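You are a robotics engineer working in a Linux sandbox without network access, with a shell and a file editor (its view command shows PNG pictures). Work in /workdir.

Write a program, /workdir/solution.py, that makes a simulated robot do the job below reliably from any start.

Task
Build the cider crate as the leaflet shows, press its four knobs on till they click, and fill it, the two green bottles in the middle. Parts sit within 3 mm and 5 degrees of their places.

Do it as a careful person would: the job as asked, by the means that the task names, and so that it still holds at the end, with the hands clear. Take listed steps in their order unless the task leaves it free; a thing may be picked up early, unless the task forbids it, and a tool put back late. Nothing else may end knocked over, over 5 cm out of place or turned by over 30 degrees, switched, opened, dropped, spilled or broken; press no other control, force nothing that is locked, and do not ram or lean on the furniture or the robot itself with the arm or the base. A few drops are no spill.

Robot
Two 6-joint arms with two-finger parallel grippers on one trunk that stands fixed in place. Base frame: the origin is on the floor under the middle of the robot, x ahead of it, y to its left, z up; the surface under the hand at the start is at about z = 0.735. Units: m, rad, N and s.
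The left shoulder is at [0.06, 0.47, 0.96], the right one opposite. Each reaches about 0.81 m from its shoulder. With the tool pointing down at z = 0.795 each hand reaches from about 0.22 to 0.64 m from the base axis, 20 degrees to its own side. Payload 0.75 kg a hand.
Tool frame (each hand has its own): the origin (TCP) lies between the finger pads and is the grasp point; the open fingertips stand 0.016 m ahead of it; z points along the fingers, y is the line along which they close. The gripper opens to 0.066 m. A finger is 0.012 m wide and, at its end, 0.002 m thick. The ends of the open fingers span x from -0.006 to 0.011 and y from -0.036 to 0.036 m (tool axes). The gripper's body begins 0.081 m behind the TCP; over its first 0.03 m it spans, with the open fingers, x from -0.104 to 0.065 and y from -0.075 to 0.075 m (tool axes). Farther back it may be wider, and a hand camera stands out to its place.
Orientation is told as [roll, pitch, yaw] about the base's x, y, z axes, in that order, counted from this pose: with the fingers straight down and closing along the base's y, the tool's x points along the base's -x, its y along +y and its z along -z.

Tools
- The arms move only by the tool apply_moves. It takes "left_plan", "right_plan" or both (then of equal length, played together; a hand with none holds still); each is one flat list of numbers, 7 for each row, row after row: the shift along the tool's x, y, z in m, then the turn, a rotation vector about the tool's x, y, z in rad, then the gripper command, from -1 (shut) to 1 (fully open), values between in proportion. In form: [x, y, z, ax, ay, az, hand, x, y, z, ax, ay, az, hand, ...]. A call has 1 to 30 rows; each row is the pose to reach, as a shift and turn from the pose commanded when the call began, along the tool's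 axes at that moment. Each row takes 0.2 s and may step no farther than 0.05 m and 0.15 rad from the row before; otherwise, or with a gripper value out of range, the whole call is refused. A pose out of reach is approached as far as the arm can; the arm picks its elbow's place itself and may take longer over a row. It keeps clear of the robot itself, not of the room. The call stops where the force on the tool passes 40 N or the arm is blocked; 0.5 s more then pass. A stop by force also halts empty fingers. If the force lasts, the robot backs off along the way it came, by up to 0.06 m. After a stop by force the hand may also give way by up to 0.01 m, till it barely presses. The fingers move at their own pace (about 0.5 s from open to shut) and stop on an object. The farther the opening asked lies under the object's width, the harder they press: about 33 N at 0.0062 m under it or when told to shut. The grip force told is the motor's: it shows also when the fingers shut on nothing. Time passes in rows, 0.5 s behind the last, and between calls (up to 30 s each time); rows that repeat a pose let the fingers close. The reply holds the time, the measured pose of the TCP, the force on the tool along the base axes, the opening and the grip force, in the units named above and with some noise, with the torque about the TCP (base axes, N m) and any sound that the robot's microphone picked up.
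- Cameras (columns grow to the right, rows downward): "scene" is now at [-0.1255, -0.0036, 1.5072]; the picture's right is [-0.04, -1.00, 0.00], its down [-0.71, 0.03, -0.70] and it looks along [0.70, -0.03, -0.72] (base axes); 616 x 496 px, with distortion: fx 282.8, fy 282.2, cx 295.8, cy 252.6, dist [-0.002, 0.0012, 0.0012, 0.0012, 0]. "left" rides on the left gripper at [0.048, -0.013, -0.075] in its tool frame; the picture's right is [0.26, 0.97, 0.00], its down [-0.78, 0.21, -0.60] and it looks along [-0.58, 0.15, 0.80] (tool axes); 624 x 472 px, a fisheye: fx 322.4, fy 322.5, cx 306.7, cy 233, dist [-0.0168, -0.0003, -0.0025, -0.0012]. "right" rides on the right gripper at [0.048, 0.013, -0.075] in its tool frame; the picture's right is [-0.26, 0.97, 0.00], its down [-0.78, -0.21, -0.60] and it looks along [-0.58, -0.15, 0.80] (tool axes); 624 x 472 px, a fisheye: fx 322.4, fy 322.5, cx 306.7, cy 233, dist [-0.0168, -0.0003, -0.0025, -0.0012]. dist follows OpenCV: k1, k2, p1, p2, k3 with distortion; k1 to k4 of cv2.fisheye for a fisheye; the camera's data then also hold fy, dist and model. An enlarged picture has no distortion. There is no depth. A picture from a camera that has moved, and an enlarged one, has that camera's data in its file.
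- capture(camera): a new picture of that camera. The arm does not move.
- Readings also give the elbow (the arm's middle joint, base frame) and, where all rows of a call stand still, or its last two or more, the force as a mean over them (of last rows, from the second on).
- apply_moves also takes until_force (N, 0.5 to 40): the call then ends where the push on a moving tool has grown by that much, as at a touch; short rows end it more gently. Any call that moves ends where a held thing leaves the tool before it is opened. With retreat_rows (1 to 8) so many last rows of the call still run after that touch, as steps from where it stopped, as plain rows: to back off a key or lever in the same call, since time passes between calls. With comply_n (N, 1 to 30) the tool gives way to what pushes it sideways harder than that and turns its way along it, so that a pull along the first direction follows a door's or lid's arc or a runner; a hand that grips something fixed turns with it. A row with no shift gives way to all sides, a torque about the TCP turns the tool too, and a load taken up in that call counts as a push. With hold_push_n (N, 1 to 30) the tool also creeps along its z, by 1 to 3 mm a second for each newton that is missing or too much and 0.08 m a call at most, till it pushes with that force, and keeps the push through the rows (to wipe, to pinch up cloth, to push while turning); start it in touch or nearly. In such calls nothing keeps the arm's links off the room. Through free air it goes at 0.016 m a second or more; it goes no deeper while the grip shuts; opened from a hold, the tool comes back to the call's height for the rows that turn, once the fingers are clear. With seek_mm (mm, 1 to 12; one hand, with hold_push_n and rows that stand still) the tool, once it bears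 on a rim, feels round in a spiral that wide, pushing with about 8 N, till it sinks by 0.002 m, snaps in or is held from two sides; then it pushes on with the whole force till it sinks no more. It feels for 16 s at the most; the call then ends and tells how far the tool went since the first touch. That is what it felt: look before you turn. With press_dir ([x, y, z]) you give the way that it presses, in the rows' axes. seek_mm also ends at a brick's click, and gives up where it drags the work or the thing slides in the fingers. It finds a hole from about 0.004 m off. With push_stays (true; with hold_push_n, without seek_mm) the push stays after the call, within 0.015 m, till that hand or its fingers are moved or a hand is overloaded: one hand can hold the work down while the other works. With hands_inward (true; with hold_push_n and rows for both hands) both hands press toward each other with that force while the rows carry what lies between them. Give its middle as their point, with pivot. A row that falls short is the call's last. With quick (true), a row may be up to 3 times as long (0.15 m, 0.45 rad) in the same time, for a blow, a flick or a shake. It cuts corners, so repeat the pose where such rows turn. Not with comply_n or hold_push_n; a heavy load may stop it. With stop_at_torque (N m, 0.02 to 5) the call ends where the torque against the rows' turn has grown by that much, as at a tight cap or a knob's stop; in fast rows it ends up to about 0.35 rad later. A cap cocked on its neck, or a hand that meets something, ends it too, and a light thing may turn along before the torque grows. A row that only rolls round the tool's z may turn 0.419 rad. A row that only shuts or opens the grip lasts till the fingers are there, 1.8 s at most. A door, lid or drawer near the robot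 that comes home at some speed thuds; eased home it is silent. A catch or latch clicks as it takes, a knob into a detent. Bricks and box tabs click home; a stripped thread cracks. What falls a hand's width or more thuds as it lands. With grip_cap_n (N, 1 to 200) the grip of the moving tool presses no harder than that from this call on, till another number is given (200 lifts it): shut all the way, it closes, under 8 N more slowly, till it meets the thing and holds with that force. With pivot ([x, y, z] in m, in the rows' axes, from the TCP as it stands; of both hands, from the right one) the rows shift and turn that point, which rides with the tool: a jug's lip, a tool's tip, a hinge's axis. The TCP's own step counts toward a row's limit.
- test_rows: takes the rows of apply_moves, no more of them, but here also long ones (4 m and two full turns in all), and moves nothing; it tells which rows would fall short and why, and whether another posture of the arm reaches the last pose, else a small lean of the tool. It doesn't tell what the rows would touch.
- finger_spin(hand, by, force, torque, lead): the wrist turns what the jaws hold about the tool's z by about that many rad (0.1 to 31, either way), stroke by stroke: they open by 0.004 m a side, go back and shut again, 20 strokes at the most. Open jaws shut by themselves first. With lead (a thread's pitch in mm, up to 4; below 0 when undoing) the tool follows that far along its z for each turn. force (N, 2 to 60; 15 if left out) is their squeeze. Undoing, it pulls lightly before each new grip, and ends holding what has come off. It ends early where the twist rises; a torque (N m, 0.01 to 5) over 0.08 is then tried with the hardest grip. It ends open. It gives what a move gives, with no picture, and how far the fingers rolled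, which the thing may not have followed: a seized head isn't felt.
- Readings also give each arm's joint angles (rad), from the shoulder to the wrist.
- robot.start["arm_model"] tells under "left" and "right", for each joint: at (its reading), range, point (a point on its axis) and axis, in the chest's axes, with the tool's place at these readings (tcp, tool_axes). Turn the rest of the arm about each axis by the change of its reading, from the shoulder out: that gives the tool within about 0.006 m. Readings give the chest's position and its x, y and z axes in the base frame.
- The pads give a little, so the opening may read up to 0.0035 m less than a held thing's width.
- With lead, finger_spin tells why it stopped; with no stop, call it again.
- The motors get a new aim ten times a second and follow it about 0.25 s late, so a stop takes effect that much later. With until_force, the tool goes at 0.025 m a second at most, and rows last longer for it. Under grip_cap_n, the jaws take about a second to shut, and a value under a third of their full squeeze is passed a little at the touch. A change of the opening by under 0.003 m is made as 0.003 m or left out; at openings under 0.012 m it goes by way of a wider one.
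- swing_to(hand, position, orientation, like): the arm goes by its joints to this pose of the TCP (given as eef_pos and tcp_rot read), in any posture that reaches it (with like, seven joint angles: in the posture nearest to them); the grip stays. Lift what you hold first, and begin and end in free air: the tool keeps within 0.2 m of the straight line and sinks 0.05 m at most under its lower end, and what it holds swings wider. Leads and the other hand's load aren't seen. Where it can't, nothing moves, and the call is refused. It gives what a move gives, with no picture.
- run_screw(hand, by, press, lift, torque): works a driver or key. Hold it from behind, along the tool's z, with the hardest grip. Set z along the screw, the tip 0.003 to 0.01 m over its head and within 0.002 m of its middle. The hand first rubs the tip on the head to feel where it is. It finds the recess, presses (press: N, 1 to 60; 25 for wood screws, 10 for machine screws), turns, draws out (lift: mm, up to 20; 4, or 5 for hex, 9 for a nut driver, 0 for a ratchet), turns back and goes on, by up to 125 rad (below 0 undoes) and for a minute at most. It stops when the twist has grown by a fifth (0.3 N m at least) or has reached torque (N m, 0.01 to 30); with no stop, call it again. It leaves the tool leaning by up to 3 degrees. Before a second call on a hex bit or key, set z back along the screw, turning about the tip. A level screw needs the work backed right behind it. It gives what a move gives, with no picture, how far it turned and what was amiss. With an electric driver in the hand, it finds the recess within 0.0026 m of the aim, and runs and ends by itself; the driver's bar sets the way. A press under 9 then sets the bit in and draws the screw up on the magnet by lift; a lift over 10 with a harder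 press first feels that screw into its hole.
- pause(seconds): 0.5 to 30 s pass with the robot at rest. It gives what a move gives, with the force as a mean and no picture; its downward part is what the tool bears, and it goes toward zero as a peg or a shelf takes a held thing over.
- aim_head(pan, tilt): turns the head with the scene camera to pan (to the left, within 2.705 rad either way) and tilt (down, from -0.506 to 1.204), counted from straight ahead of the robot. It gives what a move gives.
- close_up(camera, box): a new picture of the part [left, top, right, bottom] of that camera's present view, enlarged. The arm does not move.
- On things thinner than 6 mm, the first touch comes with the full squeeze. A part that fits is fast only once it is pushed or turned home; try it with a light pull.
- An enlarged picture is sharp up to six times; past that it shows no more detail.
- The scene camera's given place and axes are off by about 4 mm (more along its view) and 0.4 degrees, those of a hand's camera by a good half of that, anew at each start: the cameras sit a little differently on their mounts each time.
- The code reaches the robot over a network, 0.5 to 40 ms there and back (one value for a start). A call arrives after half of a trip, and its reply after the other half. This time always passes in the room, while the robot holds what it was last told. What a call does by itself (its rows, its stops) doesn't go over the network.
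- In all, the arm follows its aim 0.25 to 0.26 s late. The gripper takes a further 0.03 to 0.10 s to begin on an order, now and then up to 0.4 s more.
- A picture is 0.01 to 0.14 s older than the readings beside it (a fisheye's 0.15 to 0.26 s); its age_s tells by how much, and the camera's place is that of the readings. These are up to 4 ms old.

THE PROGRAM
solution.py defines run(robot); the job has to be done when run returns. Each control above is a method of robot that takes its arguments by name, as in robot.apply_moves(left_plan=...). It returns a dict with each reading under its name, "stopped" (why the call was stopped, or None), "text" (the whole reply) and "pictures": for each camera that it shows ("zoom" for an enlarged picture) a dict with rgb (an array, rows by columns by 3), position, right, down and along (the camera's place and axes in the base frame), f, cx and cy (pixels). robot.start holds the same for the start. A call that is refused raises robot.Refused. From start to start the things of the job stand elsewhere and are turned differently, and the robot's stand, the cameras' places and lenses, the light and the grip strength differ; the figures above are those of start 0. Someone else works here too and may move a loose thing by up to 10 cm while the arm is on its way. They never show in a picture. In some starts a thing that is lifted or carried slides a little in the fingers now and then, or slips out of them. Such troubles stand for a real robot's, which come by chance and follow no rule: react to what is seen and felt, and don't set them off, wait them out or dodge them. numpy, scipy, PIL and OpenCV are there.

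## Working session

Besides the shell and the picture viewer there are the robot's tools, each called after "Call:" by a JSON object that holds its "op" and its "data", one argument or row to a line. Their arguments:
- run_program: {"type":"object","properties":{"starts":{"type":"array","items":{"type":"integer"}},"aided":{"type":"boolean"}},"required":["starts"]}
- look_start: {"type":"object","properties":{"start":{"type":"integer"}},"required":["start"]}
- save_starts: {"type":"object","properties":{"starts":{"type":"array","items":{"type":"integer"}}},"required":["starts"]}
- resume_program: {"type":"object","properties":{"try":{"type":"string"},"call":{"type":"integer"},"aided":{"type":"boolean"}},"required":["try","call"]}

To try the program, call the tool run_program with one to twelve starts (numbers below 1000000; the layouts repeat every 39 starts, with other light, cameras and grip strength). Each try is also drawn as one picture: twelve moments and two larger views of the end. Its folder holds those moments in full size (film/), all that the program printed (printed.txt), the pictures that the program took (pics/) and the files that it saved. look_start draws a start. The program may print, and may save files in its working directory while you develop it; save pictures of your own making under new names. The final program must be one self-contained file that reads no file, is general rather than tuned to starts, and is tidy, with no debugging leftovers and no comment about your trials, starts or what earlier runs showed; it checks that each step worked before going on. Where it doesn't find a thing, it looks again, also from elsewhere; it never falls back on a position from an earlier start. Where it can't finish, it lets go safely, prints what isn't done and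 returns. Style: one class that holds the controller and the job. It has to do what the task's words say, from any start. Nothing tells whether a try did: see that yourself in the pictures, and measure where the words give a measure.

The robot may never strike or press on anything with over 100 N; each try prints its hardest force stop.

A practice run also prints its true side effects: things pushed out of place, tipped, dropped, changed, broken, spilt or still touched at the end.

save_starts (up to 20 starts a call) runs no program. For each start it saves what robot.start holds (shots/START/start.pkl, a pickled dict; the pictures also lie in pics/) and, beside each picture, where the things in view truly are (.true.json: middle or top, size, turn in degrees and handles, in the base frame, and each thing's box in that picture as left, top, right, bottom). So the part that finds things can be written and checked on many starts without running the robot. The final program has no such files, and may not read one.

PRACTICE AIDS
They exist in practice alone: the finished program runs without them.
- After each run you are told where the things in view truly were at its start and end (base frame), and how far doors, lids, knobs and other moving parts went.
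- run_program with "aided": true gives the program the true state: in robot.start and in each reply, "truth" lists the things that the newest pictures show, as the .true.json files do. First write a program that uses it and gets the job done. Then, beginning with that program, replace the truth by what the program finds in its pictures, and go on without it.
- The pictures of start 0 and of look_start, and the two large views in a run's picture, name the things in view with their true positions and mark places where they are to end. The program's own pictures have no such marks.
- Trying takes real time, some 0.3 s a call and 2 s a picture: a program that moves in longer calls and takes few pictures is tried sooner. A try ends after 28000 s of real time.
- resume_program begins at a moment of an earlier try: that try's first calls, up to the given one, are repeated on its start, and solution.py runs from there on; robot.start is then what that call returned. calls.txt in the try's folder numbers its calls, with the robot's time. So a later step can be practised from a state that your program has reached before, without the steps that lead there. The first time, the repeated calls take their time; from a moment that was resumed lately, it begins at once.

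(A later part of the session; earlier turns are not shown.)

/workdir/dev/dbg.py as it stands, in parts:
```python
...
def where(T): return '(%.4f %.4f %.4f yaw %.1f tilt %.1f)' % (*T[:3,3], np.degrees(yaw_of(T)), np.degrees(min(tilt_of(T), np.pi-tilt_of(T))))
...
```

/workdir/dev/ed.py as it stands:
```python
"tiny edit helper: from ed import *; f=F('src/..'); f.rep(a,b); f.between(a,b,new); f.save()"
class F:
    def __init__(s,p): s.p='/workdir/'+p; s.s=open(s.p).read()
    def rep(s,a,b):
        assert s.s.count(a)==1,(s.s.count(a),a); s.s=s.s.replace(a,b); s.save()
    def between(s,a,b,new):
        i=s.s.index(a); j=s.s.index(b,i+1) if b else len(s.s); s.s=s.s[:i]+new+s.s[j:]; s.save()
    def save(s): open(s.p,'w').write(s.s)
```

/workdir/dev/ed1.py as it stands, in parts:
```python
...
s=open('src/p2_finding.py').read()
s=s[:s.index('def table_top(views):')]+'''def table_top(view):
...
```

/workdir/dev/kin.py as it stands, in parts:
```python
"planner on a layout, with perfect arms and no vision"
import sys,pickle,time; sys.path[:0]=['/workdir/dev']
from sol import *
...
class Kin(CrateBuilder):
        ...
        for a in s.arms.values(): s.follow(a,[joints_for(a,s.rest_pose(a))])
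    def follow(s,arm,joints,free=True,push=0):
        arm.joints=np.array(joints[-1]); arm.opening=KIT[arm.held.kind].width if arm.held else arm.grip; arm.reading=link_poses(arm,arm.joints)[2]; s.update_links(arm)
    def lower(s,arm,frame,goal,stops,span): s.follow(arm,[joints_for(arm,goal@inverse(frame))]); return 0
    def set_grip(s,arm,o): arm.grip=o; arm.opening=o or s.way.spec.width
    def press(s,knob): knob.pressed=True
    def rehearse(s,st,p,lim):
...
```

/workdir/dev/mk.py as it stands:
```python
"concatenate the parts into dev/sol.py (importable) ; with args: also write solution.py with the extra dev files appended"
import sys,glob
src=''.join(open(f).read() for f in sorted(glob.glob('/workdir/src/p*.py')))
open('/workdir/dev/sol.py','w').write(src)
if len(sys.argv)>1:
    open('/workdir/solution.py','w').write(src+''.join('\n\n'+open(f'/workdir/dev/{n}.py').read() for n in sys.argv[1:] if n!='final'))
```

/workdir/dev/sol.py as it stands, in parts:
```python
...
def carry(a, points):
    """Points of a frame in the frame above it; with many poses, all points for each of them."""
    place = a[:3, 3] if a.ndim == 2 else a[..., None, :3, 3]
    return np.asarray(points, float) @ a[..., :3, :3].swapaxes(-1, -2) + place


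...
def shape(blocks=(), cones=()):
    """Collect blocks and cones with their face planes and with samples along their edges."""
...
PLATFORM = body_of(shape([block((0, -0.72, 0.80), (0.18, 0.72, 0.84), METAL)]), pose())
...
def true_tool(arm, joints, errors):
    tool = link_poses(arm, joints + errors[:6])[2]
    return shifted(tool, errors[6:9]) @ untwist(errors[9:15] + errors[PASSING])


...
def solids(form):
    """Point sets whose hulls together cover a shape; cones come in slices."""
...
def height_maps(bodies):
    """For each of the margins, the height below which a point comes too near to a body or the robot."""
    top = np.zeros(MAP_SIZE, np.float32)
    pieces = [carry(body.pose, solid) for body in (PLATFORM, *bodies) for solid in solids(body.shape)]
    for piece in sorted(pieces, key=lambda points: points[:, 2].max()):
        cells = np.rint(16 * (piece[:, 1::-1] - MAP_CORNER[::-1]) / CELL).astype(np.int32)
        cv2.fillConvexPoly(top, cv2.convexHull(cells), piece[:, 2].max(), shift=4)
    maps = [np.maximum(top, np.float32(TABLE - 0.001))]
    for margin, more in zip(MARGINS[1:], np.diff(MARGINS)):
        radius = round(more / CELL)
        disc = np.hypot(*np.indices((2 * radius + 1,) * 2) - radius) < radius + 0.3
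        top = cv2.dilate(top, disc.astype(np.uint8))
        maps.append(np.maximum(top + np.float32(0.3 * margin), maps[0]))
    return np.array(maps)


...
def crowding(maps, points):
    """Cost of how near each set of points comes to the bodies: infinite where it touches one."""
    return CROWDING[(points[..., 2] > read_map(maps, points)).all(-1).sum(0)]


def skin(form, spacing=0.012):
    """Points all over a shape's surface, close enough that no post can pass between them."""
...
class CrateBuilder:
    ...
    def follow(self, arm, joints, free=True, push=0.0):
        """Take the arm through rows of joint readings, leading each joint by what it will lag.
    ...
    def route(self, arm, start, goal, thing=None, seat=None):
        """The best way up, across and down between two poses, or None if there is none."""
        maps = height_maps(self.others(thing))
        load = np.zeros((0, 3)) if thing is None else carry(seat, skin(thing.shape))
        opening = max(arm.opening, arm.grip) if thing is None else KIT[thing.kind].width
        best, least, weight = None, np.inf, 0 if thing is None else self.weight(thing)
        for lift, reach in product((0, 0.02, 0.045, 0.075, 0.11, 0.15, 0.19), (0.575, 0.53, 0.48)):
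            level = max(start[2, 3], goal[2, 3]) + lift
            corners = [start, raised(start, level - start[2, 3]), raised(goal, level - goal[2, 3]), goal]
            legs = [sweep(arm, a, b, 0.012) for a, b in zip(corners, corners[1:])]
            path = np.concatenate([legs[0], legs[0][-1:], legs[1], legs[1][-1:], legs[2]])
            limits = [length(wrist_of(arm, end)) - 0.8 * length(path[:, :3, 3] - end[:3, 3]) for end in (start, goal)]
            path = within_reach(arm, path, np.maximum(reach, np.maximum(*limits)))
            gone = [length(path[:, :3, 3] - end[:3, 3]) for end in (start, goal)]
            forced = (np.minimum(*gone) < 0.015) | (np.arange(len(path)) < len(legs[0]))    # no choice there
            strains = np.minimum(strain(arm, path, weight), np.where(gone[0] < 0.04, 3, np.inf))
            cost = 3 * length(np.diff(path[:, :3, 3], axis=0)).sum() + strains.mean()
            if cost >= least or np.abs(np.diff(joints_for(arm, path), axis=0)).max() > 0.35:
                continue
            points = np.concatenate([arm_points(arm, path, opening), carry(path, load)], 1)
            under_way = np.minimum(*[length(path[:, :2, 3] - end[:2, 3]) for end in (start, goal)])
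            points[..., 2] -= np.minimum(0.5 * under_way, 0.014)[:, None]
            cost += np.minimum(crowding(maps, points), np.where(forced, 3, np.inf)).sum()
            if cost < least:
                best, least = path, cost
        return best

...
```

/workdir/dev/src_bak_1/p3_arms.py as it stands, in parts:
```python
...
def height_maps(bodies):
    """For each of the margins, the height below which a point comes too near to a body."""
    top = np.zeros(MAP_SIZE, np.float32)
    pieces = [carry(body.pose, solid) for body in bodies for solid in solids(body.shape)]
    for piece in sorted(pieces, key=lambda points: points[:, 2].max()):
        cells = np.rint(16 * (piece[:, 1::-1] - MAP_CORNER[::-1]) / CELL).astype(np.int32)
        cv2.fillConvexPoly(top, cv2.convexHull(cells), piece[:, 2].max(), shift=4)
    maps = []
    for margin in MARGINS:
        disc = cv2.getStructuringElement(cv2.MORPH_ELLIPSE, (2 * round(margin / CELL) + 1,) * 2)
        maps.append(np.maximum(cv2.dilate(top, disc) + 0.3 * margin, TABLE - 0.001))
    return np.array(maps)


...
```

```bash
cd /workdir; paste <(awk '{print $1,$2,$3,$5}' /tmp/kall_before.txt) <(cut -c1-100 /tmp/kall_after.txt | sed 's/slide/s/g' | cut -d' ' -f2-)
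```

```text
0 51s 27 4.5	55s 29 worst 4.4 4 [35] CR     @@
1 44s 27 5.3	48s 29 worst 3.7 4 [35] CR     @@
2 48s 29 10.5	51s 30 worst 10.5 4 [59] CR     
3 47s 27 4.5	57s 29 worst 4.3 4 [35] CR     @@
4 79s 31 5.8	169s 32 worst 5.8 12 [60, 163, 38, 42, 43, 139, 57, 38, 42, 43, 139] CRCR    ss @@@
5 72s 33 8.0	69s 33 worst 8.0 4 [63, 63] CR    ss 
6 59s 27 4.8	75s 31 worst 6.0 4 [56, 47, 47, 47] CR    ss 
7 63s 30 3.4	101s 31 worst 3.9 8 [48, 35, 35, 136, 48] CR     @@@@
8 36s 30 4.0	43s 33 worst 7.1 8 [54] CR  DRAG  ss 
9 68s 32 6.3	65s 32 worst 6.3 4 [54, 54, 56] CR    s 
10 43s 29 6.6	40s 29 worst 6.6 4 [51] CR    ss 
11 79s 30 6.3	78s 31 worst 6.3 4 [51, 53, 57] CR    s @@@@
12 65s 27 4.4	71s 31 worst 4.8 4 [57, 42, 43, 44] CR    s 
13 78s 30 8.7	68s 30 worst 8.7 4 [59, 59] CR    ss 
14 48s 30 3.6	72s 31 worst 3.8 22 [46] CR     @@@@
15 57s 27 7.6	66s 31 worst 8.8 4 [50, 49, 49] CR    s 
16 72s 30 4.0	154s 31 worst 4.0 12 [51, 36, 39, 37, 137, 51, 36, 39, 37, 137] CRCR    s @@@
17 76s 30 5.7	72s 30 worst 5.7 4 [46, 45, 45, 45] CR     
18 52s 30 9.9	49s 30 worst 9.9 4 [66] CR    s 
19 57s 29 6.0	53s 29 worst 6.0 4 [41, 41] CR     
20 47s 30 5.2	55s 30 worst 5.2 4 [40, 41] CR    s 
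21 61s 29 4.1	58s 31 worst 7.0 4 [47] CR    s 
22 51s 33 10.0	53s 33 worst 10.0 4 [77, 70] CR    sss @@@@@@
23 115s 30 6.1	75s 31 worst 6.1 4 [52, 156, 154] CR    s @@@@
24 74s 30 10.7	79s 31 worst 8.4 4 [67, 63, 62, 64] CR    s 
25 68s 32 8.5	67s 32 worst 8.5 8 [67, 49, 68] CR    sss @@@@@
26 68s 29 3.5	146s 30 worst 3.5 12 [49, 49, 31, 132, 44, 31, 132] CRCR     @@
27 62s 31 6.4	61s 31 worst 6.4 4 [50, 50, 50] CR    ss 
28 58s 27 5.6	48s 27 worst 5.6 4 [55, 38] CR    s 
29 49s 27 4.9	49s 27 worst 4.1 4 [50, 37] CR    s 
30 67s 30 4.3	141s 31 worst 4.3 12 [51, 35, 136, 136, 50, 35, 136, 136] CRCR    s @@@
31 44s 30 7.8	45s 30 worst 7.8 4 [44] CR  DRAG   
32 57s 27 5.3	77s 31 worst 6.3 4 [65, 54, 54, 54] CR    s 
33 82s 31 7.8	189s 31 worst 6.5 16 [55, 40, 40, 44, 42, 54, 40, 44, 42, 45, 65, 40, 40, 44, 42] CRCR    s @
34 120s 36 12.3	118s 36 worst 12.3 32 [68, 88, 70, 91, 68] CRCR    ss @@@@@@@
35 219s 33 6.4	218s 33 worst 6.4 20 [67, 48, 51, 53, 64, 48, 51, 53, 65, 48, 50, 51, 53, 65, 48, 51, 53] CRCR   
36 61s 29 3.4	60s 29 worst 3.7 4 [41] CR     @@
37 112s 29 9.2	119s 29 worst 9.2 34 [30, 33] CRCR DEAD   ss 
38 54s 27 4.6	60s 29 worst 3.9 4 [53, 36] CR    s @@
```

```bash
cd /workdir; python - <<'E'
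import sys; sys.path.insert(0,'/workdir/dev')
from ed import *
f=F('src/p3_arms.py')
f.rep('''pieces = [carry(body.pose, solid) for body in (PLATFORM, *bodies) for solid in solids(body.shape)]''',
'''pieces = [carry(body.pose, solid) for body in bodies for solid in solids(body.shape)]
    pieces.append(PLATFORM.shape.corners[0] - (0.02, 0, 0.02))      # the hands may come right up to it''')
f=F('src/p5_job.py')
f.rep('''            cost += np.minimum(crowding(maps, points), np.where(forced, 3, np.inf)).sum()
''','''            cost += np.minimum(crowding(maps, points), np.where(forced, 3, np.inf)).sum()
            cost += 3 * (carry(path, load) < PLATFORM.shape.high + 0.008).all(-1).any(-1).sum()
''')
f=F('dev/kin.py')
f.rep('''    def follow(s,arm,joints,free=True,push=0):
''','''    def follow(s,arm,joints,free=True,push=0):
        if arm.held:
            g=(carry(true_tool(arm,np.array(joints),arm.errors)@arm.held.seat,skin(arm.held.shape))-(.18,.72,.84)).max(-1).min()
            if g<.012: s.log.append('PLAT%s%.0f'%(arm.held.kind,1e3*g))
''')
E
python dev/mk.py; cp dev/sol.py /tmp/sol_new.py; cat dev/src_bak_13/p*.py > /tmp/sol_old.py
mkdir -p /tmp/old; cp /tmp/sol_old.py /tmp/old/sol.py; sed "s#sys.path\[:0\]=\['/workdir/dev'\]#sys.path[:0]=['/tmp/old']#" dev/kin.py > /tmp/old/kin.py
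export OMP_NUM_THREADS=1; (python /tmp/old/kin.py $(seq 0 38) > v/k_old.txt 2>&1 & python dev/kin.py $(seq 0 38) > v/k_new.txt 2>&1; wait)
```

```text
Still running in the background as job /tmp/bash_jobs.1000/bb9f23e3b4b3 (pid 6428).
```

```bash
cd /workdir; wc -l v/k_old.txt v/k_new.txt; cat /tmp/bash_jobs.1000/bb9f23e3b4b3/rc 2>/dev/null; pgrep -fa kin.py | cut -c1-60; diff -q dev/final_048.py solution.py && echo "solution.py = tested build"
```

```text
   39 v/k_old.txt
   39 v/k_new.txt
   78 total
0
solution.py = tested build
```

```bash
cd /workdir; python - <<'E'
import re
for a,b in zip(open('v/k_old.txt'),open('v/k_new.txt')):
    f=lambda l:(l.split()[2],l.split()[4],l.count('CRATE'),re.findall(r'PLAT(\S+)',l),'FAIL' in l)
    if f(a)!=f(b) or f(a)[3] or f(b)[4]: print(a.split()[0],f(a),'->',f(b))
print('failures', sum('FAIL' in l for l in open('v/k_new.txt')))
E
```

```text
failures 0
```

```bash
cd /workdir; python - <<'E'
import sys; sys.path.insert(0,'/workdir/dev')
from ed import *
f=F('src/p5_job.py')
f.rep('''            cost += 3 * (carry(path, load) < PLATFORM.shape.high + 0.008).all(-1).any(-1).sum()
''','''            scraping = (carry(path, load) < PLATFORM.shape.high + 0.008).all(-1).any(-1)
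            cost += 3 * scraping.sum()
''')
E
python dev/mk.py final; cp solution.py dev/final_058.py; cp -r src dev/src_bak_14; awk 'length>120' solution.py | wc -l; python -m pyflakes solution.py 2>&1 | head; python -c "import ast;ast.parse(open('solution.py').read())"; diff dev/final_048.py solution.py
```

```text
0
python3.13: No module named pyflakes
742,743c742,743
< # The robot's platform under its arms, the gap that the robot keeps to it, and the hand's corners.
< PLATFORM, SHYNESS = np.array(list(product((0, 0.16), (-0.7, 0.7), [0.82]))), 0.02
---
> # The robot's platform under its arms, and the corners of the hand that the robot keeps off it.
> PLATFORM = body_of(shape([block((0, -0.72, 0.80), (0.18, 0.72, 0.84), METAL)]), pose())
860c860
<     corners = carry(link_poses(arm, joints[near])[2], KNUCKLES) - PLATFORM.max(0) - SHYNESS
---
>     corners = carry(link_poses(arm, joints[near])[2], KNUCKLES) - PLATFORM.shape.high
940c940,941
<     pieces = [PLATFORM] + [carry(body.pose, solid) for body in bodies for solid in solids(body.shape)]
---
>     pieces = [carry(body.pose, solid) for body in bodies for solid in solids(body.shape)]
>     pieces.append(PLATFORM.shape.corners[0] - (0.02, 0, 0.02))      # the hands may come right up to it
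1136a1138
> TIPPED = 0.3                            # a knob that leans more has missed the tip of its post
1328a1331,1332
>             scraping = (carry(path, load) < PLATFORM.shape.high + 0.008).all(-1).any(-1)
>             cost += 3 * scraping.sum()
1353c1357
<                       robot=[link for arm in self.arms.values() for link in arm.links])
---
>                       robot=[PLATFORM] + [link for arm in self.arms.values() for link in arm.links])
1872,1874c1876,1878
<         hand = arm.hand.pose
<         refit(fit, self.with_riders(thing),
<               [hand @ pose(axes=about(1, swing)) @ thing.seat for swing in (0, -0.12, 0.12, -0.24, 0.24)],
---
>         hand, steps = arm.hand.pose, 6 if thing.kind == "knob" else 2       # a knob pivots with ease
>         swings = 0.12 * np.array(sorted(range(-steps, steps + 1), key=abs))
>         refit(fit, self.with_riders(thing), hand @ pose(axes=about(1, swings)) @ thing.seat,
2052,2053c2056,2062
<         self.release(arm, base.pose @ target)
<         if thing.kind != "knob" or not way.site:        # on its post, a knob's click is its check
---
>         if thing.kind == "knob" and way.site:           # its click will be the last check
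>             self.measure_held(arm, [base])
>             if tilt_of(thing.pose) > TIPPED:
>                 raise RuntimeError("a knob has tipped on its post")
>             self.release(arm, base.pose @ target)
>         else:
>             self.release(arm, base.pose @ target)
```

Call:
{"op": "run_program", "data": {
  "starts": [260,261,262,263,264,265,266,267,268,269,270,271]
}}

```text
start 260: the program ran to its end; ended at 1308 s after 886 calls; force stops 0; side effects: none; picture: runs/058_start260/film.png
truly, at the start (base frame, m): crate floor middle [0.527, 0.115, 0.785], turned -85.0 degrees; short slat middle [0.52, 0.3, 0.744], turned 0.0 degrees; long slat middle [0.291, 0.415, 0.744], turned -82.0 degrees; short slat middle [0.555, 0.354, 0.744], turned 179.0 degrees; long slat middle [0.38, 0.407, 0.744], turned -94.0 degrees; short slat middle [0.517, 0.401, 0.744], turned 2.0 degrees; long slat middle [0.284, 0.139, 0.744], turned -95.0 degrees; short slat middle [0.582, 0.575, 0.744], turned -117.0 degrees; long slat middle [0.369, 0.114, 0.744], turned -95.0 degrees; cross divider middle [0.34, -0.08, 0.773], turned 0.0 degrees; cross divider middle [0.34, -0.13, 0.773], turned 0.0 degrees; stubby cider bottle middle [0.472, -0.098, 0.82], turned -89.0 degrees; stubby apple juice bottle middle [0.438, -0.191, 0.82], turned -73.0 degrees; stubby cider bottle middle [0.459, -0.3, 0.82], turned -75.0 degrees; stubby cider bottle middle [0.546, -0.071, 0.82], turned -90.0 degrees; stubby apple juice bottle middle [0.645, -0.213, 0.82], turned -100.0 degrees
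truly, at the end (base frame, m): crate floor middle [0.36, 0.075, 0.785], turned 0.0 degrees; short slat middle [0.47, 0.076, 0.758], turned 90.0 degrees; long slat middle [0.361, -0.002, 0.812], turned -180.0 degrees; short slat middle [0.249, 0.074, 0.794], turned 90.0 degrees; long slat middle [0.36, -0.002, 0.776], turned 0.0 degrees; short slat middle [0.469, 0.076, 0.794], turned -90.0 degrees; long slat middle [0.36, 0.151, 0.776], turned 0.0 degrees; short slat middle [0.249, 0.074, 0.758], turned 90.0 degrees; long slat middle [0.359, 0.151, 0.812], turned 0.0 degrees; cross divider middle [0.326, 0.075, 0.779], turned 89.0 degrees; cross divider middle [0.393, 0.076, 0.779], turned 92.0 degrees; stubby cider bottle middle [0.29, 0.107, 0.834], turned -43.0 degrees; stubby apple juice bottle middle [0.359, 0.108, 0.834], turned -13.0 degrees; stubby cider bottle middle [0.427, 0.11, 0.834], turned 45.0 degrees; stubby cider bottle middle [0.293, 0.041, 0.834], turned -45.0 degrees; stubby apple juice bottle middle [0.361, 0.042, 0.834], turned -15.0 degrees
The crate is built, its knobs have clicked and it is filled.

start 261: the program ran to its end; ended at 1449 s after 882 calls; force stops 0; side effects: none; picture: runs/058_start261/film.png
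truly, at the start (base frame, m): crate floor middle [0.536, -0.029, 0.785], turned -89.0 degrees; short slat middle [0.546, 0.154, 0.744], turned 7.0 degrees; long slat middle [0.319, 0.237, 0.744], turned -85.0 degrees; short slat middle [0.594, 0.203, 0.744], turned 1.0 degrees; long slat middle [0.389, 0.269, 0.744], turned -88.0 degrees; short slat middle [0.517, 0.291, 0.744], turned -7.0 degrees; long slat middle [0.334, -0.06, 0.744], turned -87.0 degrees; short slat middle [0.613, 0.378, 0.744], turned -21.0 degrees; long slat middle [0.388, -0.064, 0.744], turned -91.0 degrees; cross divider middle [0.39, -0.23, 0.773], turned 0.0 degrees; cross divider middle [0.39, -0.28, 0.773], turned 0.0 degrees; stubby cider bottle middle [0.571, -0.237, 0.82], turned -101.0 degrees; stubby apple juice bottle middle [0.541, -0.338, 0.82], turned -80.0 degrees; stubby cider bottle middle [0.437, -0.405, 0.82], turned 12.0 degrees; stubby cider bottle middle [0.698, -0.365, 0.82], turned 90.0 degrees; stubby apple juice bottle middle [0.657, -0.257, 0.82], turned -80.0 degrees
truly, at the end (base frame, m): crate floor middle [0.449, -0.647, 0.785], turned 91.0 degrees; short slat middle [0.451, -0.757, 0.758], turned 1.0 degrees; long slat middle [0.525, -0.645, 0.812], turned 91.0 degrees; short slat middle [0.446, -0.537, 0.758], turned 2.0 degrees; long slat middle [0.372, -0.649, 0.812], turned 91.0 degrees; short slat middle [0.452, -0.757, 0.794], turned -179.0 degrees; long slat middle [0.525, -0.645, 0.776], turned 91.0 degrees; short slat middle [0.446, -0.536, 0.794], turned -179.0 degrees; long slat middle [0.373, -0.649, 0.776], turned 92.0 degrees; cross divider middle [0.45, -0.681, 0.779], turned 1.0 degrees; cross divider middle [0.448, -0.613, 0.779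], turned 2.0 degrees; stubby cider bottle middle [0.416, -0.714, 0.834], turned 170.0 degrees; stubby apple juice bottle middle [0.482, -0.646, 0.834], turned 161.0 degrees; stubby cider bottle middle [0.484, -0.714, 0.834], turned -106.0 degrees; stubby cider bottle middle [0.411, -0.58, 0.834], turned 18.0 degrees; stubby apple juice bottle middle [0.414, -0.647, 0.834], turned -168.0 degrees
Looking anew: a short is not where it was
Looking anew: a bottle is not where it was
The crate is built, its knobs have clicked and it is filled.

start 262: the program ran to its end; ended at 1465 s after 933 calls; force stops 0; side effects: none; picture: runs/058_start262/film.png
truly, at the start (base frame, m): crate floor middle [0.506, 0.044, 0.785], turned -90.0 degrees; short slat middle [0.493, 0.246, 0.744], turned 1.0 degrees; long slat middle [0.298, 0.303, 0.744], turned -84.0 degrees; short slat middle [0.546, 0.496, 0.744], turned -8.0 degrees; long slat middle [0.354, 0.288, 0.744], turned -92.0 degrees; short slat middle [0.559, 0.316, 0.744], turned 180.0 degrees; long slat middle [0.268, 0.02, 0.744], turned -91.0 degrees; short slat middle [0.524, 0.395, 0.744], turned -1.0 degrees; long slat middle [0.375, -0.015, 0.744], turned -86.0 degrees; cross divider middle [0.34, -0.18, 0.773], turned 0.0 degrees; cross divider middle [0.34, -0.23, 0.773], turned 0.0 degrees; stubby cider bottle middle [0.492, -0.208, 0.82], turned -75.0 degrees; stubby apple juice bottle middle [0.425, -0.299, 0.82], turned -93.0 degrees; stubby cider bottle middle [0.447, -0.405, 0.82], turned 59.0 degrees; stubby cider bottle middle [0.574, -0.214, 0.82], turned 81.0 degrees; stubby apple juice bottle middle [0.715, -0.269, 0.82], turned -70.0 degrees
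truly, at the end (base frame, m): crate floor middle [0.337, -0.025, 0.785], turned -89.0 degrees; short slat middle [0.337, -0.136, 0.758], turned -180.0 degrees; long slat middle [0.412, -0.024, 0.812], turned -89.0 degrees; short slat middle [0.338, -0.136, 0.794], turned -179.0 degrees; long slat middle [0.26, -0.026, 0.812], turned -89.0 degrees; short slat middle [0.336, 0.085, 0.758], turned 0.0 degrees; long slat middle [0.413, -0.025, 0.776], turned -89.0 degrees; short slat middle [0.336, 0.085, 0.794], turned 1.0 degrees; long slat middle [0.26, -0.026, 0.776], turned -89.0 degrees; cross divider middle [0.337, 0.008, 0.779], turned 1.0 degrees; cross divider middle [0.337, -0.059, 0.779], turned 2.0 degrees; stubby cider bottle middle [0.369, 0.043, 0.834], turned -90.0 degrees; stubby apple juice bottle middle [0.371, -0.026, 0.834], turned -78.0 degrees; stubby cider bottle middle [0.302, 0.041, 0.834], turned 59.0 degrees; stubby cider bottle middle [0.304, -0.095, 0.834], turned 15.0 degrees; stubby apple juice bottle middle [0.304, -0.026, 0.834], turned -69.0 degrees
Looking anew: the left arm has no way to [0.476 0.063 0.871]
Looking anew: the right arm was stopped: stopped in row 6 (right hand): the held thing left the tool; the commanded pose is now the measured one
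Looking anew: the right arm was stopped: stopped in row 7 (right hand): the held thing left the tool; the commanded pose is now the measured one
The crate is built, its knobs have clicked and it is filled.

start 263: the program ran to its end; ended at 1364 s after 913 calls; force stops 0; side effects: none; picture: runs/058_start263/film.png
truly, at the start (base frame, m): crate floor middle [0.504, -0.018, 0.785], turned -89.0 degrees; short slat middle [0.536, 0.184, 0.744], turned 16.0 degrees; long slat middle [0.272, 0.304, 0.744], turned -84.0 degrees; short slat middle [0.484, 0.258, 0.744], turned 1.0 degrees; long slat middle [0.332, 0.322, 0.744], turned -87.0 degrees; short slat middle [0.569, 0.327, 0.744], turned -15.0 degrees; long slat middle [0.278, 0.014, 0.744], turned -81.0 degrees; short slat middle [0.472, 0.387, 0.744], turned 180.0 degrees; long slat middle [0.379, 0.024, 0.744], turned -88.0 degrees; cross divider middle [0.34, -0.18, 0.773], turned 0.0 degrees; cross divider middle [0.34, -0.23, 0.773], turned 0.0 degrees; stubby cider bottle middle [0.48, -0.202, 0.82], turned 173.0 degrees; stubby apple juice bottle middle [0.489, -0.286, 0.82], turned -109.0 degrees; stubby cider bottle middle [0.429, -0.404, 0.82], turned -14.0 degrees; stubby cider bottle middle [0.686, -0.31, 0.82], turned 32.0 degrees; stubby apple juice bottle middle [0.596, -0.268, 0.82], turned -107.0 degrees
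truly, at the end (base frame, m): crate floor middle [0.364, 0.024, 0.785], turned -179.0 degrees; short slat middle [0.475, 0.025, 0.794], turned -89.0 degrees; long slat middle [0.362, 0.1, 0.812], turned 1.0 degrees; short slat middle [0.254, 0.022, 0.794], turned -89.0 degrees; long slat middle [0.363, 0.1, 0.776], turned 1.0 degrees; short slat middle [0.254, 0.021, 0.758], turned -89.0 degrees; long slat middle [0.365, -0.053, 0.776], turned 1.0 degrees; short slat middle [0.475, 0.026, 0.758], turned -89.0 degrees; long slat middle [0.365, -0.053, 0.812], turned 1.0 degrees; cross divider middle [0.398, 0.025, 0.779], turned 91.0 degrees; cross divider middle [0.331, 0.024, 0.779], turned 91.0 degrees; stubby cider bottle middle [0.433, -0.009, 0.834], turned -142.0 degrees; stubby apple juice bottle middle [0.364, 0.057, 0.834], turned -119.0 degrees; stubby cider bottle middle [0.295, 0.057, 0.834], turned 17.0 degrees; stubby cider bottle middle [0.297, -0.012, 0.834], turned 19.0 degrees; stubby apple juice bottle middle [0.366, -0.011, 0.834], turned -106.0 degrees
Looking anew: a bottle was off its place
The crate is built, its knobs have clicked and it is filled.

start 264: the program ran to its end; ended at 1528 s after 946 calls; force stops 0; side effects: none; picture: runs/058_start264/film.png
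truly, at the start (base frame, m): crate floor middle [0.53, 0.11, 0.785], turned -84.0 degrees; short slat middle [0.493, 0.284, 0.744], turned 8.0 degrees; long slat middle [0.26, 0.384, 0.744], turned -90.0 degrees; short slat middle [0.524, 0.355, 0.744], turned -175.0 degrees; long slat middle [0.359, 0.391, 0.744], turned -86.0 degrees; short slat middle [0.453, 0.505, 0.744], turned -105.0 degrees; long slat middle [0.306, 0.25, 0.744], turned -89.0 degrees; short slat middle [0.548, 0.553, 0.744], turned -91.0 degrees; long slat middle [0.356, 0.108, 0.744], turned -86.0 degrees; cross divider middle [0.34, -0.08, 0.773], turned 0.0 degrees; cross divider middle [0.34, -0.13, 0.773], turned 0.0 degrees; stubby cider bottle middle [0.453, -0.086, 0.82], turned -95.0 degrees; stubby apple juice bottle middle [0.469, -0.199, 0.82], turned -95.0 degrees; stubby cider bottle middle [0.497, -0.308, 0.82], turned -91.0 degrees; stubby cider bottle middle [0.57, -0.095, 0.82], turned -29.0 degrees; stubby apple juice bottle middle [0.65, -0.193, 0.82], turned -102.0 degrees
truly, at the end (base frame, m): crate floor middle [0.365, 0.097, 0.785], turned -2.0 degrees; short slat middle [0.476, 0.092, 0.758], turned 88.0 degrees; long slat middle [0.368, 0.172, 0.812], turned -2.0 degrees; short slat middle [0.255, 0.101, 0.758], turned 88.0 degrees; long slat middle [0.362, 0.02, 0.776], turned -2.0 degrees; short slat middle [0.255, 0.101, 0.794], turned 88.0 degrees; long slat middle [0.368, 0.172, 0.776], turned -2.0 degrees; short slat middle [0.475, 0.093, 0.794], turned 88.0 degrees; long slat middle [0.362, 0.02, 0.812], turned 178.0 degrees; cross divider middle [0.4, 0.095, 0.779], turned 91.0 degrees; cross divider middle [0.331, 0.097, 0.779], turned 88.0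 degrees; stubby cider bottle middle [0.299, 0.133, 0.834], turned -22.0 degrees; stubby apple juice bottle middle [0.368, 0.129, 0.834], turned -97.0 degrees; stubby cider bottle middle [0.437, 0.128, 0.834], turned -93.0 degrees; stubby cider bottle middle [0.296, 0.064, 0.834], turned -15.0 degrees; stubby apple juice bottle middle [0.365, 0.063, 0.834], turned -60.0 degrees
Looking anew: a long is not where it was
Looking anew: a bottle is not where it was
The crate is built, its knobs have clicked and it is filled.

start 265: the program ran to its end; ended at 1326 s after 872 calls; force stops 0; side effects: none; picture: runs/058_start265/film.png
truly, at the start (base frame, m): crate floor middle [0.514, -0.03, 0.785], turned -102.0 degrees; short slat middle [0.566, 0.142, 0.744], turned 1.0 degrees; long slat middle [0.25, 0.271, 0.744], turned 89.0 degrees; short slat middle [0.498, 0.197, 0.744], turned 1.0 degrees; long slat middle [0.339, 0.294, 0.744], turned 109.0 degrees; short slat middle [0.509, 0.258, 0.744], turned -13.0 degrees; long slat middle [0.294, -0.05, 0.744], turned -82.0 degrees; short slat middle [0.547, 0.364, 0.744], turned -162.0 degrees; long slat middle [0.362, 0.016, 0.744], turned -91.0 degrees; cross divider middle [0.34, -0.23, 0.773], turned 0.0 degrees; cross divider middle [0.34, -0.28, 0.773], turned 0.0 degrees; stubby cider bottle middle [0.491, -0.269, 0.82], turned -93.0 degrees; stubby apple juice bottle middle [0.474, -0.348, 0.82], turned -83.0 degrees; stubby cider bottle middle [0.404, -0.447, 0.82], turned -113.0 degrees; stubby cider bottle middle [0.663, -0.348, 0.82], turned -138.0 degrees; stubby apple juice bottle middle [0.571, -0.302, 0.82], turned -88.0 degrees
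truly, at the end (base frame, m): crate floor middle [0.336, -0.031, 0.785], turned -91.0 degrees; short slat middle [0.333, -0.141, 0.758], turned -1.0 degrees; long slat middle [0.413, -0.033, 0.812], turned -91.0 degrees; short slat middle [0.333, -0.141, 0.794], turned 179.0 degrees; long slat middle [0.26, -0.03, 0.812], turned 89.0 degrees; short slat middle [0.339, 0.08, 0.794], turned -1.0 degrees; long slat middle [0.26, -0.03, 0.776], turned 89.0 degrees; short slat middle [0.339, 0.079, 0.758], turned 179.0 degrees; long slat middle [0.413, -0.033, 0.776], turned -91.0 degrees; cross divider middle [0.335, -0.065, 0.779], turned 0.0 degrees; cross divider middle [0.337, 0.003, 0.779], turned -3.0 degrees; stubby cider bottle middle [0.373, 0.037, 0.834], turned -35.0 degrees; stubby apple juice bottle middle [0.302, -0.031, 0.834], turned 50.0 degrees; stubby cider bottle middle [0.37, -0.099, 0.834], turned -25.0 degrees; stubby cider bottle middle [0.303, -0.099, 0.834], turned -140.0 degrees; stubby apple juice bottle middle [0.371, -0.032, 0.834], turned -30.0 degrees
Looking anew: the fingers did not get down round a crate
The crate is built, its knobs have clicked and it is filled.

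start 266: the program ran to its end; ended at 1487 s after 943 calls; force stops 0; side effects: none; picture: runs/058_start266/film.png
truly, at the start (base frame, m): crate floor middle [0.528, 0.022, 0.785], turned -104.0 degrees; short slat middle [0.523, 0.2, 0.744], turned -4.0 degrees; long slat middle [0.402, 0.325, 0.744], turned -91.0 degrees; short slat middle [0.58, 0.25, 0.744], turned 1.0 degrees; long slat middle [0.315, 0.348, 0.744], turned 104.0 degrees; short slat middle [0.686, 0.36, 0.744], turned -61.0 degrees; long slat middle [0.291, -0.007, 0.744], turned 91.0 degrees; short slat middle [0.518, 0.47, 0.744], turned -108.0 degrees; long slat middle [0.365, 0.04, 0.744], turned -87.0 degrees; cross divider middle [0.34, -0.18, 0.773], turned 0.0 degrees; cross divider middle [0.34, -0.23, 0.773], turned 0.0 degrees; stubby cider bottle middle [0.466, -0.189, 0.82], turned -105.0 degrees; stubby apple juice bottle middle [0.491, -0.298, 0.82], turned -171.0 degrees; stubby cider bottle middle [0.475, -0.387, 0.82], turned -46.0 degrees; stubby cider bottle middle [0.567, -0.212, 0.82], turned 50.0 degrees; stubby apple juice bottle middle [0.679, -0.316, 0.82], turned 93.0 degrees
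truly, at the end (base frame, m): crate floor middle [0.363, 0.028, 0.785], turned -180.0 degrees; short slat middle [0.252, 0.028, 0.794], turned -90.0 degrees; long slat middle [0.363, 0.105, 0.776], turned 0.0 degrees; short slat middle [0.473, 0.029, 0.758], turned -90.0 degrees; long slat middle [0.362, 0.105, 0.812], turned -180.0 degrees; short slat middle [0.473, 0.029, 0.794], turned -90.0 degrees; long slat middle [0.363, -0.048, 0.812], turned 0.0 degrees; short slat middle [0.252, 0.028, 0.758], turned 90.0 degrees; long slat middle [0.364, -0.047, 0.776], turned -180.0 degrees; cross divider middle [0.396, 0.029, 0.779], turned 89.0 degrees; cross divider middle [0.329, 0.028, 0.779], turned 90.0 degrees; stubby cider bottle middle [0.431, -0.005, 0.834], turned -60.0 degrees; stubby apple juice bottle middle [0.362, 0.061, 0.834], turned -78.0 degrees; stubby cider bottle middle [0.296, 0.061, 0.834], turned -52.0 degrees; stubby cider bottle middle [0.293, -0.006, 0.834], turned 50.0 degrees; stubby apple juice bottle middle [0.363, -0.007, 0.834], turned -177.0 degrees
Looking anew: a long is not where it was
Looking anew: a bottle was off its place
Looking anew: a bottle was off its place
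The crate is built, its knobs have clicked and it is filled.

start 267: the program ran to its end; ended at 1643 s after 1054 calls; force stops 0; side effects: none; picture: runs/058_start267/film.png
truly, at the start (base frame, m): crate floor middle [0.548, 0.145, 0.785], turned -91.0 degrees; short slat middle [0.551, 0.324, 0.744], turned 4.0 degrees; long slat middle [0.263, 0.38, 0.744], turned -89.0 degrees; short slat middle [0.647, 0.543, 0.744], turned -70.0 degrees; long slat middle [0.371, 0.432, 0.744], turned -83.0 degrees; short slat middle [0.503, 0.384, 0.744], turned -6.0 degrees; long slat middle [0.283, 0.089, 0.744], turned -82.0 degrees; short slat middle [0.506, 0.509, 0.744], turned -72.0 degrees; long slat middle [0.355, 0.109, 0.744], turned 94.0 degrees; cross divider middle [0.34, -0.08, 0.773], turned 0.0 degrees; cross divider middle [0.34, -0.13, 0.773], turned 0.0 degrees; stubby cider bottle middle [0.542, -0.048, 0.82], turned -101.0 degrees; stubby apple juice bottle middle [0.455, -0.207, 0.82], turned -5.0 degrees; stubby cider bottle middle [0.45, -0.311, 0.82], turned 48.0 degrees; stubby cider bottle middle [0.714, -0.219, 0.82], turned 158.0 degrees; stubby apple juice bottle middle [0.597, -0.203, 0.82], turned -106.0 degrees
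truly, at the end (base frame, m): crate floor middle [0.366, 0.1, 0.785], turned -1.0 degrees; short slat middle [0.476, 0.098, 0.794], turned -91.0 degrees; long slat middle [0.367, 0.176, 0.812], turned 179.0 degrees; short slat middle [0.255, 0.102, 0.794], turned -91.0 degrees; long slat middle [0.365, 0.023, 0.776], turned -1.0 degrees; short slat middle [0.256, 0.101, 0.758], turned -91.0 degrees; long slat middle [0.365, 0.023, 0.812], turned 179.0 degrees; short slat middle [0.476, 0.098, 0.758], turned 89.0 degrees; long slat middle [0.367, 0.176, 0.776], turned 179.0 degrees; cross divider middle [0.4, 0.1, 0.779], turned 89.0 degrees; cross divider middle [0.333, 0.1, 0.779], turned 89.0 degrees; stubby cider bottle middle [0.298, 0.133, 0.834], turned 107.0 degrees; stubby apple juice bottle middle [0.367, 0.133, 0.834], turned 174.0 degrees; stubby cider bottle middle [0.436, 0.132, 0.834], turned -88.0 degrees; stubby cider bottle middle [0.295, 0.066, 0.834], turned 158.0 degrees; stubby apple juice bottle middle [0.366, 0.067, 0.834], turned -62.0 degrees
Looking anew: a bottle was off its place
The crate is built, its knobs have clicked and it is filled.

start 268: the program ran to its end; ended at 1658 s after 1047 calls; force stops 0; side effects: none; picture: runs/058_start268/film.png
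truly, at the start (base frame, m): crate floor middle [0.614, 0.122, 0.785], turned -1.0 degrees; short slat middle [0.636, 0.247, 0.744], turned 0.0 degrees; long slat middle [0.4, 0.373, 0.744], turned -91.0 degrees; short slat middle [0.628, 0.314, 0.744], turned -1.0 degrees; long slat middle [0.45, 0.38, 0.744], turned -95.0 degrees; short slat middle [0.639, 0.466, 0.744], turned 58.0 degrees; long slat middle [0.385, 0.09, 0.744], turned -95.0 degrees; short slat middle [0.536, 0.432, 0.744], turned -102.0 degrees; long slat middle [0.445, 0.054, 0.744], turned -92.0 degrees; cross divider middle [0.44, -0.13, 0.773], turned 0.0 degrees; cross divider middle [0.44, -0.18, 0.773], turned 0.0 degrees; stubby cider bottle middle [0.568, -0.149, 0.82], turned -106.0 degrees; stubby apple juice bottle middle [0.574, -0.255, 0.82], turned -90.0 degrees; stubby cider bottle middle [0.59, -0.374, 0.82], turned -87.0 degrees; stubby cider bottle middle [0.661, -0.103, 0.82], turned -110.0 degrees; stubby apple juice bottle middle [0.755, -0.252, 0.82], turned -125.0 degrees
truly, at the end (base frame, m): crate floor middle [0.433, 0.113, 0.785], turned -90.0 degrees; short slat middle [0.432, 0.002, 0.794], turned 0.0 degrees; long slat middle [0.356, 0.113, 0.812], turned -90.0 degrees; short slat middle [0.434, 0.223, 0.794], turned 0.0 degrees; long slat middle [0.509, 0.112, 0.812], turned -90.0 degrees; short slat middle [0.432, 0.002, 0.758], turned 0.0 degrees; long slat middle [0.509, 0.112, 0.776], turned -90.0 degrees; short slat middle [0.434, 0.223, 0.758], turned 179.0 degrees; long slat middle [0.356, 0.113, 0.776], turned -90.0 degrees; cross divider middle [0.432, 0.079, 0.779], turned 1.0 degrees; cross divider middle [0.433, 0.146, 0.779], turned 0.0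 degrees; stubby cider bottle middle [0.399, 0.18, 0.834], turned -91.0 degrees; stubby apple juice bottle middle [0.466, 0.112, 0.834], turned 180.0 degrees; stubby cider bottle middle [0.466, 0.181, 0.834], turned -134.0 degrees; stubby cider bottle middle [0.399, 0.044, 0.834], turned -126.0 degrees; stubby apple juice bottle middle [0.398, 0.112, 0.834], turned -139.0 degrees
Looking anew: a long is not where it was
The crate is built, its knobs have clicked and it is filled.

start 269: the program ran to its end; ended at 1509 s after 966 calls; force stops 0; side effects: none; picture: runs/058_start269/film.png
truly, at the start (base frame, m): crate floor middle [0.552, 0.129, 0.785], turned -92.0 degrees; short slat middle [0.676, 0.305, 0.744], turned 2.0 degrees; long slat middle [0.348, 0.424, 0.744], turned -85.0 degrees; short slat middle [0.587, 0.361, 0.744], turned 0.0 degrees; long slat middle [0.416, 0.428, 0.744], turned -95.0 degrees; short slat middle [0.645, 0.425, 0.744], turned -4.0 degrees; long slat middle [0.327, 0.138, 0.744], turned -98.0 degrees; short slat middle [0.669, 0.533, 0.744], turned -170.0 degrees; long slat middle [0.419, 0.117, 0.744], turned -84.0 degrees; cross divider middle [0.39, -0.08, 0.773], turned 0.0 degrees; cross divider middle [0.39, -0.13, 0.773], turned 0.0 degrees; stubby cider bottle middle [0.501, -0.1, 0.82], turned -81.0 degrees; stubby apple juice bottle middle [0.546, -0.189, 0.82], turned -95.0 degrees; stubby cider bottle middle [0.506, -0.319, 0.82], turned -156.0 degrees; stubby cider bottle middle [0.623, -0.081, 0.82], turned -72.0 degrees; stubby apple juice bottle middle [0.657, -0.199, 0.82], turned -149.0 degrees
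truly, at the end (base frame, m): crate floor middle [0.412, 0.113, 0.785], turned -2.0 degrees; short slat middle [0.522, 0.108, 0.794], turned -93.0 degrees; long slat middle [0.408, 0.036, 0.812], turned -2.0 degrees; short slat middle [0.302, 0.117, 0.758], turned -93.0 degrees; long slat middle [0.415, 0.189, 0.812], turned -2.0 degrees; short slat middle [0.522, 0.108, 0.758], turned -92.0 degrees; long slat middle [0.415, 0.189, 0.776], turned -2.0 degrees; short slat middle [0.301, 0.118, 0.794], turned 87.0 degrees; long slat middle [0.408, 0.036, 0.776], turned -2.0 degrees; cross divider middle [0.378, 0.114, 0.779], turned 87.0 degrees; cross divider middle [0.445, 0.111, 0.779], turned 87.0 degrees; stubby cider bottle middle [0.478, 0.075, 0.834], turned 37.0 degrees; stubby apple juice bottle middle [0.413, 0.146, 0.834], turned 82.0 degrees; stubby cider bottle middle [0.481, 0.142, 0.834], turned 172.0 degrees; stubby cider bottle middle [0.34, 0.082, 0.834], turned -60.0 degrees; stubby apple juice bottle middle [0.41, 0.077, 0.834], turned -122.0 degrees
The crate is built, its knobs have clicked and it is filled.

start 270: the program ran to its end; ended at 1330 s after 865 calls; force stops 0; side effects: none; picture: runs/058_start270/film.png
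truly, at the start (base frame, m): crate floor middle [0.511, 0.08, 0.785], turned -82.0 degrees; short slat middle [0.52, 0.25, 0.744], turned 0.0 degrees; long slat middle [0.287, 0.33, 0.744], turned 93.0 degrees; short slat middle [0.549, 0.304, 0.744], turned 175.0 degrees; long slat middle [0.452, 0.487, 0.744], turned -174.0 degrees; short slat middle [0.47, 0.376, 0.744], turned -2.0 degrees; long slat middle [0.315, 0.057, 0.744], turned -90.0 degrees; short slat middle [0.535, 0.429, 0.744], turned 4.0 degrees; long slat middle [0.374, 0.039, 0.744], turned -88.0 degrees; cross divider middle [0.34, -0.13, 0.773], turned 0.0 degrees; cross divider middle [0.34, -0.18, 0.773], turned 0.0 degrees; stubby cider bottle middle [0.505, -0.156, 0.82], turned -90.0 degrees; stubby apple juice bottle middle [0.492, -0.233, 0.82], turned -92.0 degrees; stubby cider bottle middle [0.466, -0.336, 0.82], turned -42.0 degrees; stubby cider bottle middle [0.6, -0.153, 0.82], turned 145.0 degrees; stubby apple juice bottle middle [0.661, -0.247, 0.82], turned -43.0 degrees
truly, at the end (base frame, m): crate floor middle [0.37, 0.062, 0.785], turned 0.0 degrees; short slat middle [0.259, 0.062, 0.794], turned -90.0 degrees; long slat middle [0.369, 0.138, 0.812], turned -180.0 degrees; short slat middle [0.48, 0.062, 0.794], turned 90.0 degrees; long slat middle [0.37, 0.138, 0.776], turned 180.0 degrees; short slat middle [0.48, 0.062, 0.758], turned 90.0 degrees; long slat middle [0.369, -0.015, 0.812], turned -180.0 degrees; short slat middle [0.259, 0.062, 0.758], turned -90.0 degrees; long slat middle [0.37, -0.014, 0.776], turned -180.0 degrees; cross divider middle [0.404, 0.062, 0.779], turned 90.0 degrees; cross divider middle [0.336, 0.062, 0.779], turned 92.0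 degrees; stubby cider bottle middle [0.437, 0.095, 0.834], turned -136.0 degrees; stubby apple juice bottle middle [0.37, 0.094, 0.834], turned 13.0 degrees; stubby cider bottle middle [0.301, 0.096, 0.834], turned -43.0 degrees; stubby cider bottle middle [0.301, 0.029, 0.834], turned 116.0 degrees; stubby apple juice bottle middle [0.369, 0.029, 0.834], turned -43.0 degrees
Looking anew: a crate is not where it was
The crate is built, its knobs have clicked and it is filled.

start 271: the program ran to its end; ended at 1504 s after 966 calls; force stops 0; side effects: none; picture: runs/058_start271/film.png
truly, at the start (base frame, m): crate floor middle [0.596, -0.061, 0.785], turned 86.0 degrees; short slat middle [0.51, 0.157, 0.744], turned 3.0 degrees; long slat middle [0.337, 0.286, 0.744], turned -95.0 degrees; short slat middle [0.574, 0.215, 0.744], turned 0.0 degrees; long slat middle [0.392, 0.395, 0.744], turned -89.0 degrees; short slat middle [0.687, 0.265, 0.744], turned -4.0 degrees; long slat middle [0.355, -0.033, 0.744], turned -69.0 degrees; short slat middle [0.564, 0.398, 0.744], turned -130.0 degrees; long slat middle [0.452, -0.024, 0.744], turned -91.0 degrees; cross divider middle [0.39, -0.23, 0.773], turned 0.0 degrees; cross divider middle [0.39, -0.28, 0.773], turned 0.0 degrees; stubby cider bottle middle [0.55, -0.269, 0.82], turned -90.0 degrees; stubby apple juice bottle middle [0.539, -0.35, 0.82], turned 80.0 degrees; stubby cider bottle middle [0.434, -0.362, 0.82], turned 99.0 degrees; stubby cider bottle middle [0.742, -0.358, 0.82], turned -94.0 degrees; stubby apple juice bottle middle [0.647, -0.266, 0.82], turned -69.0 degrees
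truly, at the end (base frame, m): crate floor middle [0.429, 0.019, 0.785], turned 62.0 degrees; short slat middle [0.481, 0.116, 0.758], turned -28.0 degrees; long slat middle [0.361, 0.055, 0.776], turned -118.0 degrees; short slat middle [0.481, 0.117, 0.794], turned -28.0 degrees; long slat middle [0.362, 0.055, 0.812], turned -118.0 degrees; short slat middle [0.377, -0.078, 0.794], turned -28.0 degrees; long slat middle [0.497, -0.016, 0.812], turned -118.0 degrees; short slat middle [0.378, -0.078, 0.758], turned 152.0 degrees; long slat middle [0.496, -0.017, 0.776], turned -118.0 degrees; cross divider middle [0.414, -0.011, 0.779], turned 154.0 degrees; cross divider middle [0.446, 0.05, 0.779], turned 152.0 degrees; stubby cider bottle middle [0.49, 0.064, 0.834], turned 1.0 degrees; stubby apple juice bottle middle [0.461, 0.003, 0.834], turned 82.0 degrees; stubby cider bottle middle [0.431, 0.096, 0.834], turned 161.0 degrees; stubby cider bottle middle [0.368, -0.025, 0.834], turned -108.0 degrees; stubby apple juice bottle middle [0.4, 0.035, 0.834], turned -38.0 degrees
Looking anew: there was no way to bring a short to its place
Looking anew: there was no way to bring a knob to its place
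The crate is built, its knobs have clicked and it is filled.
```

```bash
cd /workdir; cat dev/t28.py; head -c 700 dev/end049.txt; echo; ls runs/058_start260 runs/058_start260/film; ls runs/058_start260/pics | tail -6
```

```text
"measure the printed true end places (typed in, mm and degrees) against the crate's sites"
import sys,numpy as np
def rot(a): return np.array([[np.cos(a),-np.sin(a)],[np.sin(a),np.cos(a)]])
def site(k,p):
    s=np.sign(p)
    return np.array({'s':(s[0]*110,0),'l':(0,s[1]*76),'d':(s[0]*34,0),'b':(s[0]*68,s[1]*34),'g':(0,s[1]*34)}[k],float)
def measure(n,I):
    c0,a=I[0][1],np.radians(I[0][3]); R=rot(a); P=[];Q=[]
    raw=max(np.linalg.norm((p-c0)@R-site(k,(p-c0)@R)) for k,p,z,y in I[1:])
    for k,p,z,y in I[1:]:
        if k in 'sl': P.append((p-c0)@R); Q.append(site(k,P[-1]))
    P=np.array(P);Q=np.array(Q); A=np.zeros((2*len(P),3)); A[0::2,0]=1;A[1::2,1]=1;A[0::2,2]=-Q[:,1];A[1::2,2]=Q[:,0]
    x=np.linalg.solve(A.T@A/.45**2+np.diag([1/.3**2,1/.3**2,1/.005**2]),A.T@(P-Q).ravel()/.45**2); x=np.clip(x,[-.5,-.5,-.0087],[.5,.5,.0087])
    c0=c0+R@x[:2]; a+=x[2]; R=rot(a); E={k:[0] for k in 'sldbg'}; Y={k:[0] for k in 'sld'}; S=set()
    for k,p,z,y in I[1:]:
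        q=(p-c0)@R; s=site(k,q); E[k].append(np.linalg.norm(q-s)); S.add((k,*s,z))
        if round(z) not in {'s':(758,794),'l':(776,812),'d':(779,),'b':(834,),'g':(834,)}[k]: print('  HEIGHT',n,k,z)
        if k in Y: Y[k].append(abs((y-np.degrees(a)-(k!='l')*90+90)%180-90))
    print(n,'sites',len(S),'| slats %.1f mm %.1f deg | dividers %.1f mm %.1f deg | bottles %.1f mm | worst by rounded crate pose %.1f'%(max(E['s']+E['l']),max(Y['s']+Y['l']),max(E['d']),max(Y['d']),max(E['b']+E['g']),raw))
if sys.argv[1].endswith('.txt'):
    for line in open(sys.argv[1]):
        n,rest=line.split(':'); I=[x.split() for x in rest.split(';')]
        measure(n,[(x[0],np.array(x[1:3],float),float(x[3]),float((x+[0])[4])) for x in I])
else:
    import glob,pickle
    for d in sorted(glob.glob(sys.argv[1])):
        T={tuple(t['centre']):t for t in pickle.load(open(sorted(glob.glob(d+'/truth_*.pkl'))[-1],'rb'))}.values()
        K={'crate floor':'c','short slat':'s','long slat':'l','cross divider':'d','stubby cider bottle':'b','stubby apple juice bottle':'g'}
        measure(d[-3:],sorted([(K[t['name']],1e3*np.array(t['centre'][:2]),1e3*t['centre'][2],t['yaw']) for t in T if t['name'] in K],key=lambda i:i[0]!='c'))
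248:c 362 77 785 0;s 252 78 758 -90;l 362 1 812 180;s 473 78 758 90;l 362 154 812 180;s 252 78 794 -90;l 362 1 776 0;s 473 77 794 90;l 363 154 776 0;d 397 78 779 90;d 329 78 779 92;b 430 43 834;g 363 111 834;b 431 111 834;b 295 45 834;g 362 43 834
249:c 366 18 785 179;s 256 19 758 -91;l 365 -58 812 179;s 477 18 794 -91;l 367 95 776 179;s 256 20 794 89;l 367 95 812 -1;s 477 17 758 89;l 366 -58 776 -1;d 400 18 779 90;d 332 18 779 90;b 434 52 834;g 367 52 834;b 433 -15 834;b 298 -13 834;g 366 -15 834
250:c 362 94 785 -2;s 472 92 794 -91;l 363 170 812 -1;s 253 96 758 -91;l 360 18 776 -1;s 252 97 794 -91;l 360 18 812 179;s 472 91 758 89;l 364 170 776 -1;d 396 93 779 89;d 328 95 779 90;b 429 58 83
runs/058_start260:
calls.txt
film
film.png
pics
printed.txt
solution.py

runs/058_start260/film:
00_0s.png
01_84s.png
02_111s.png
03_163s.png
04_231s.png
05_324s.png
06_406s.png
07_557s.png
08_770s.png
09_1017s.png
10_1133s.png
11_1308s.png
932_zoom.json
932_zoom.png
935_left.json
935_left.png
936_zoom.json
936_zoom.png
```

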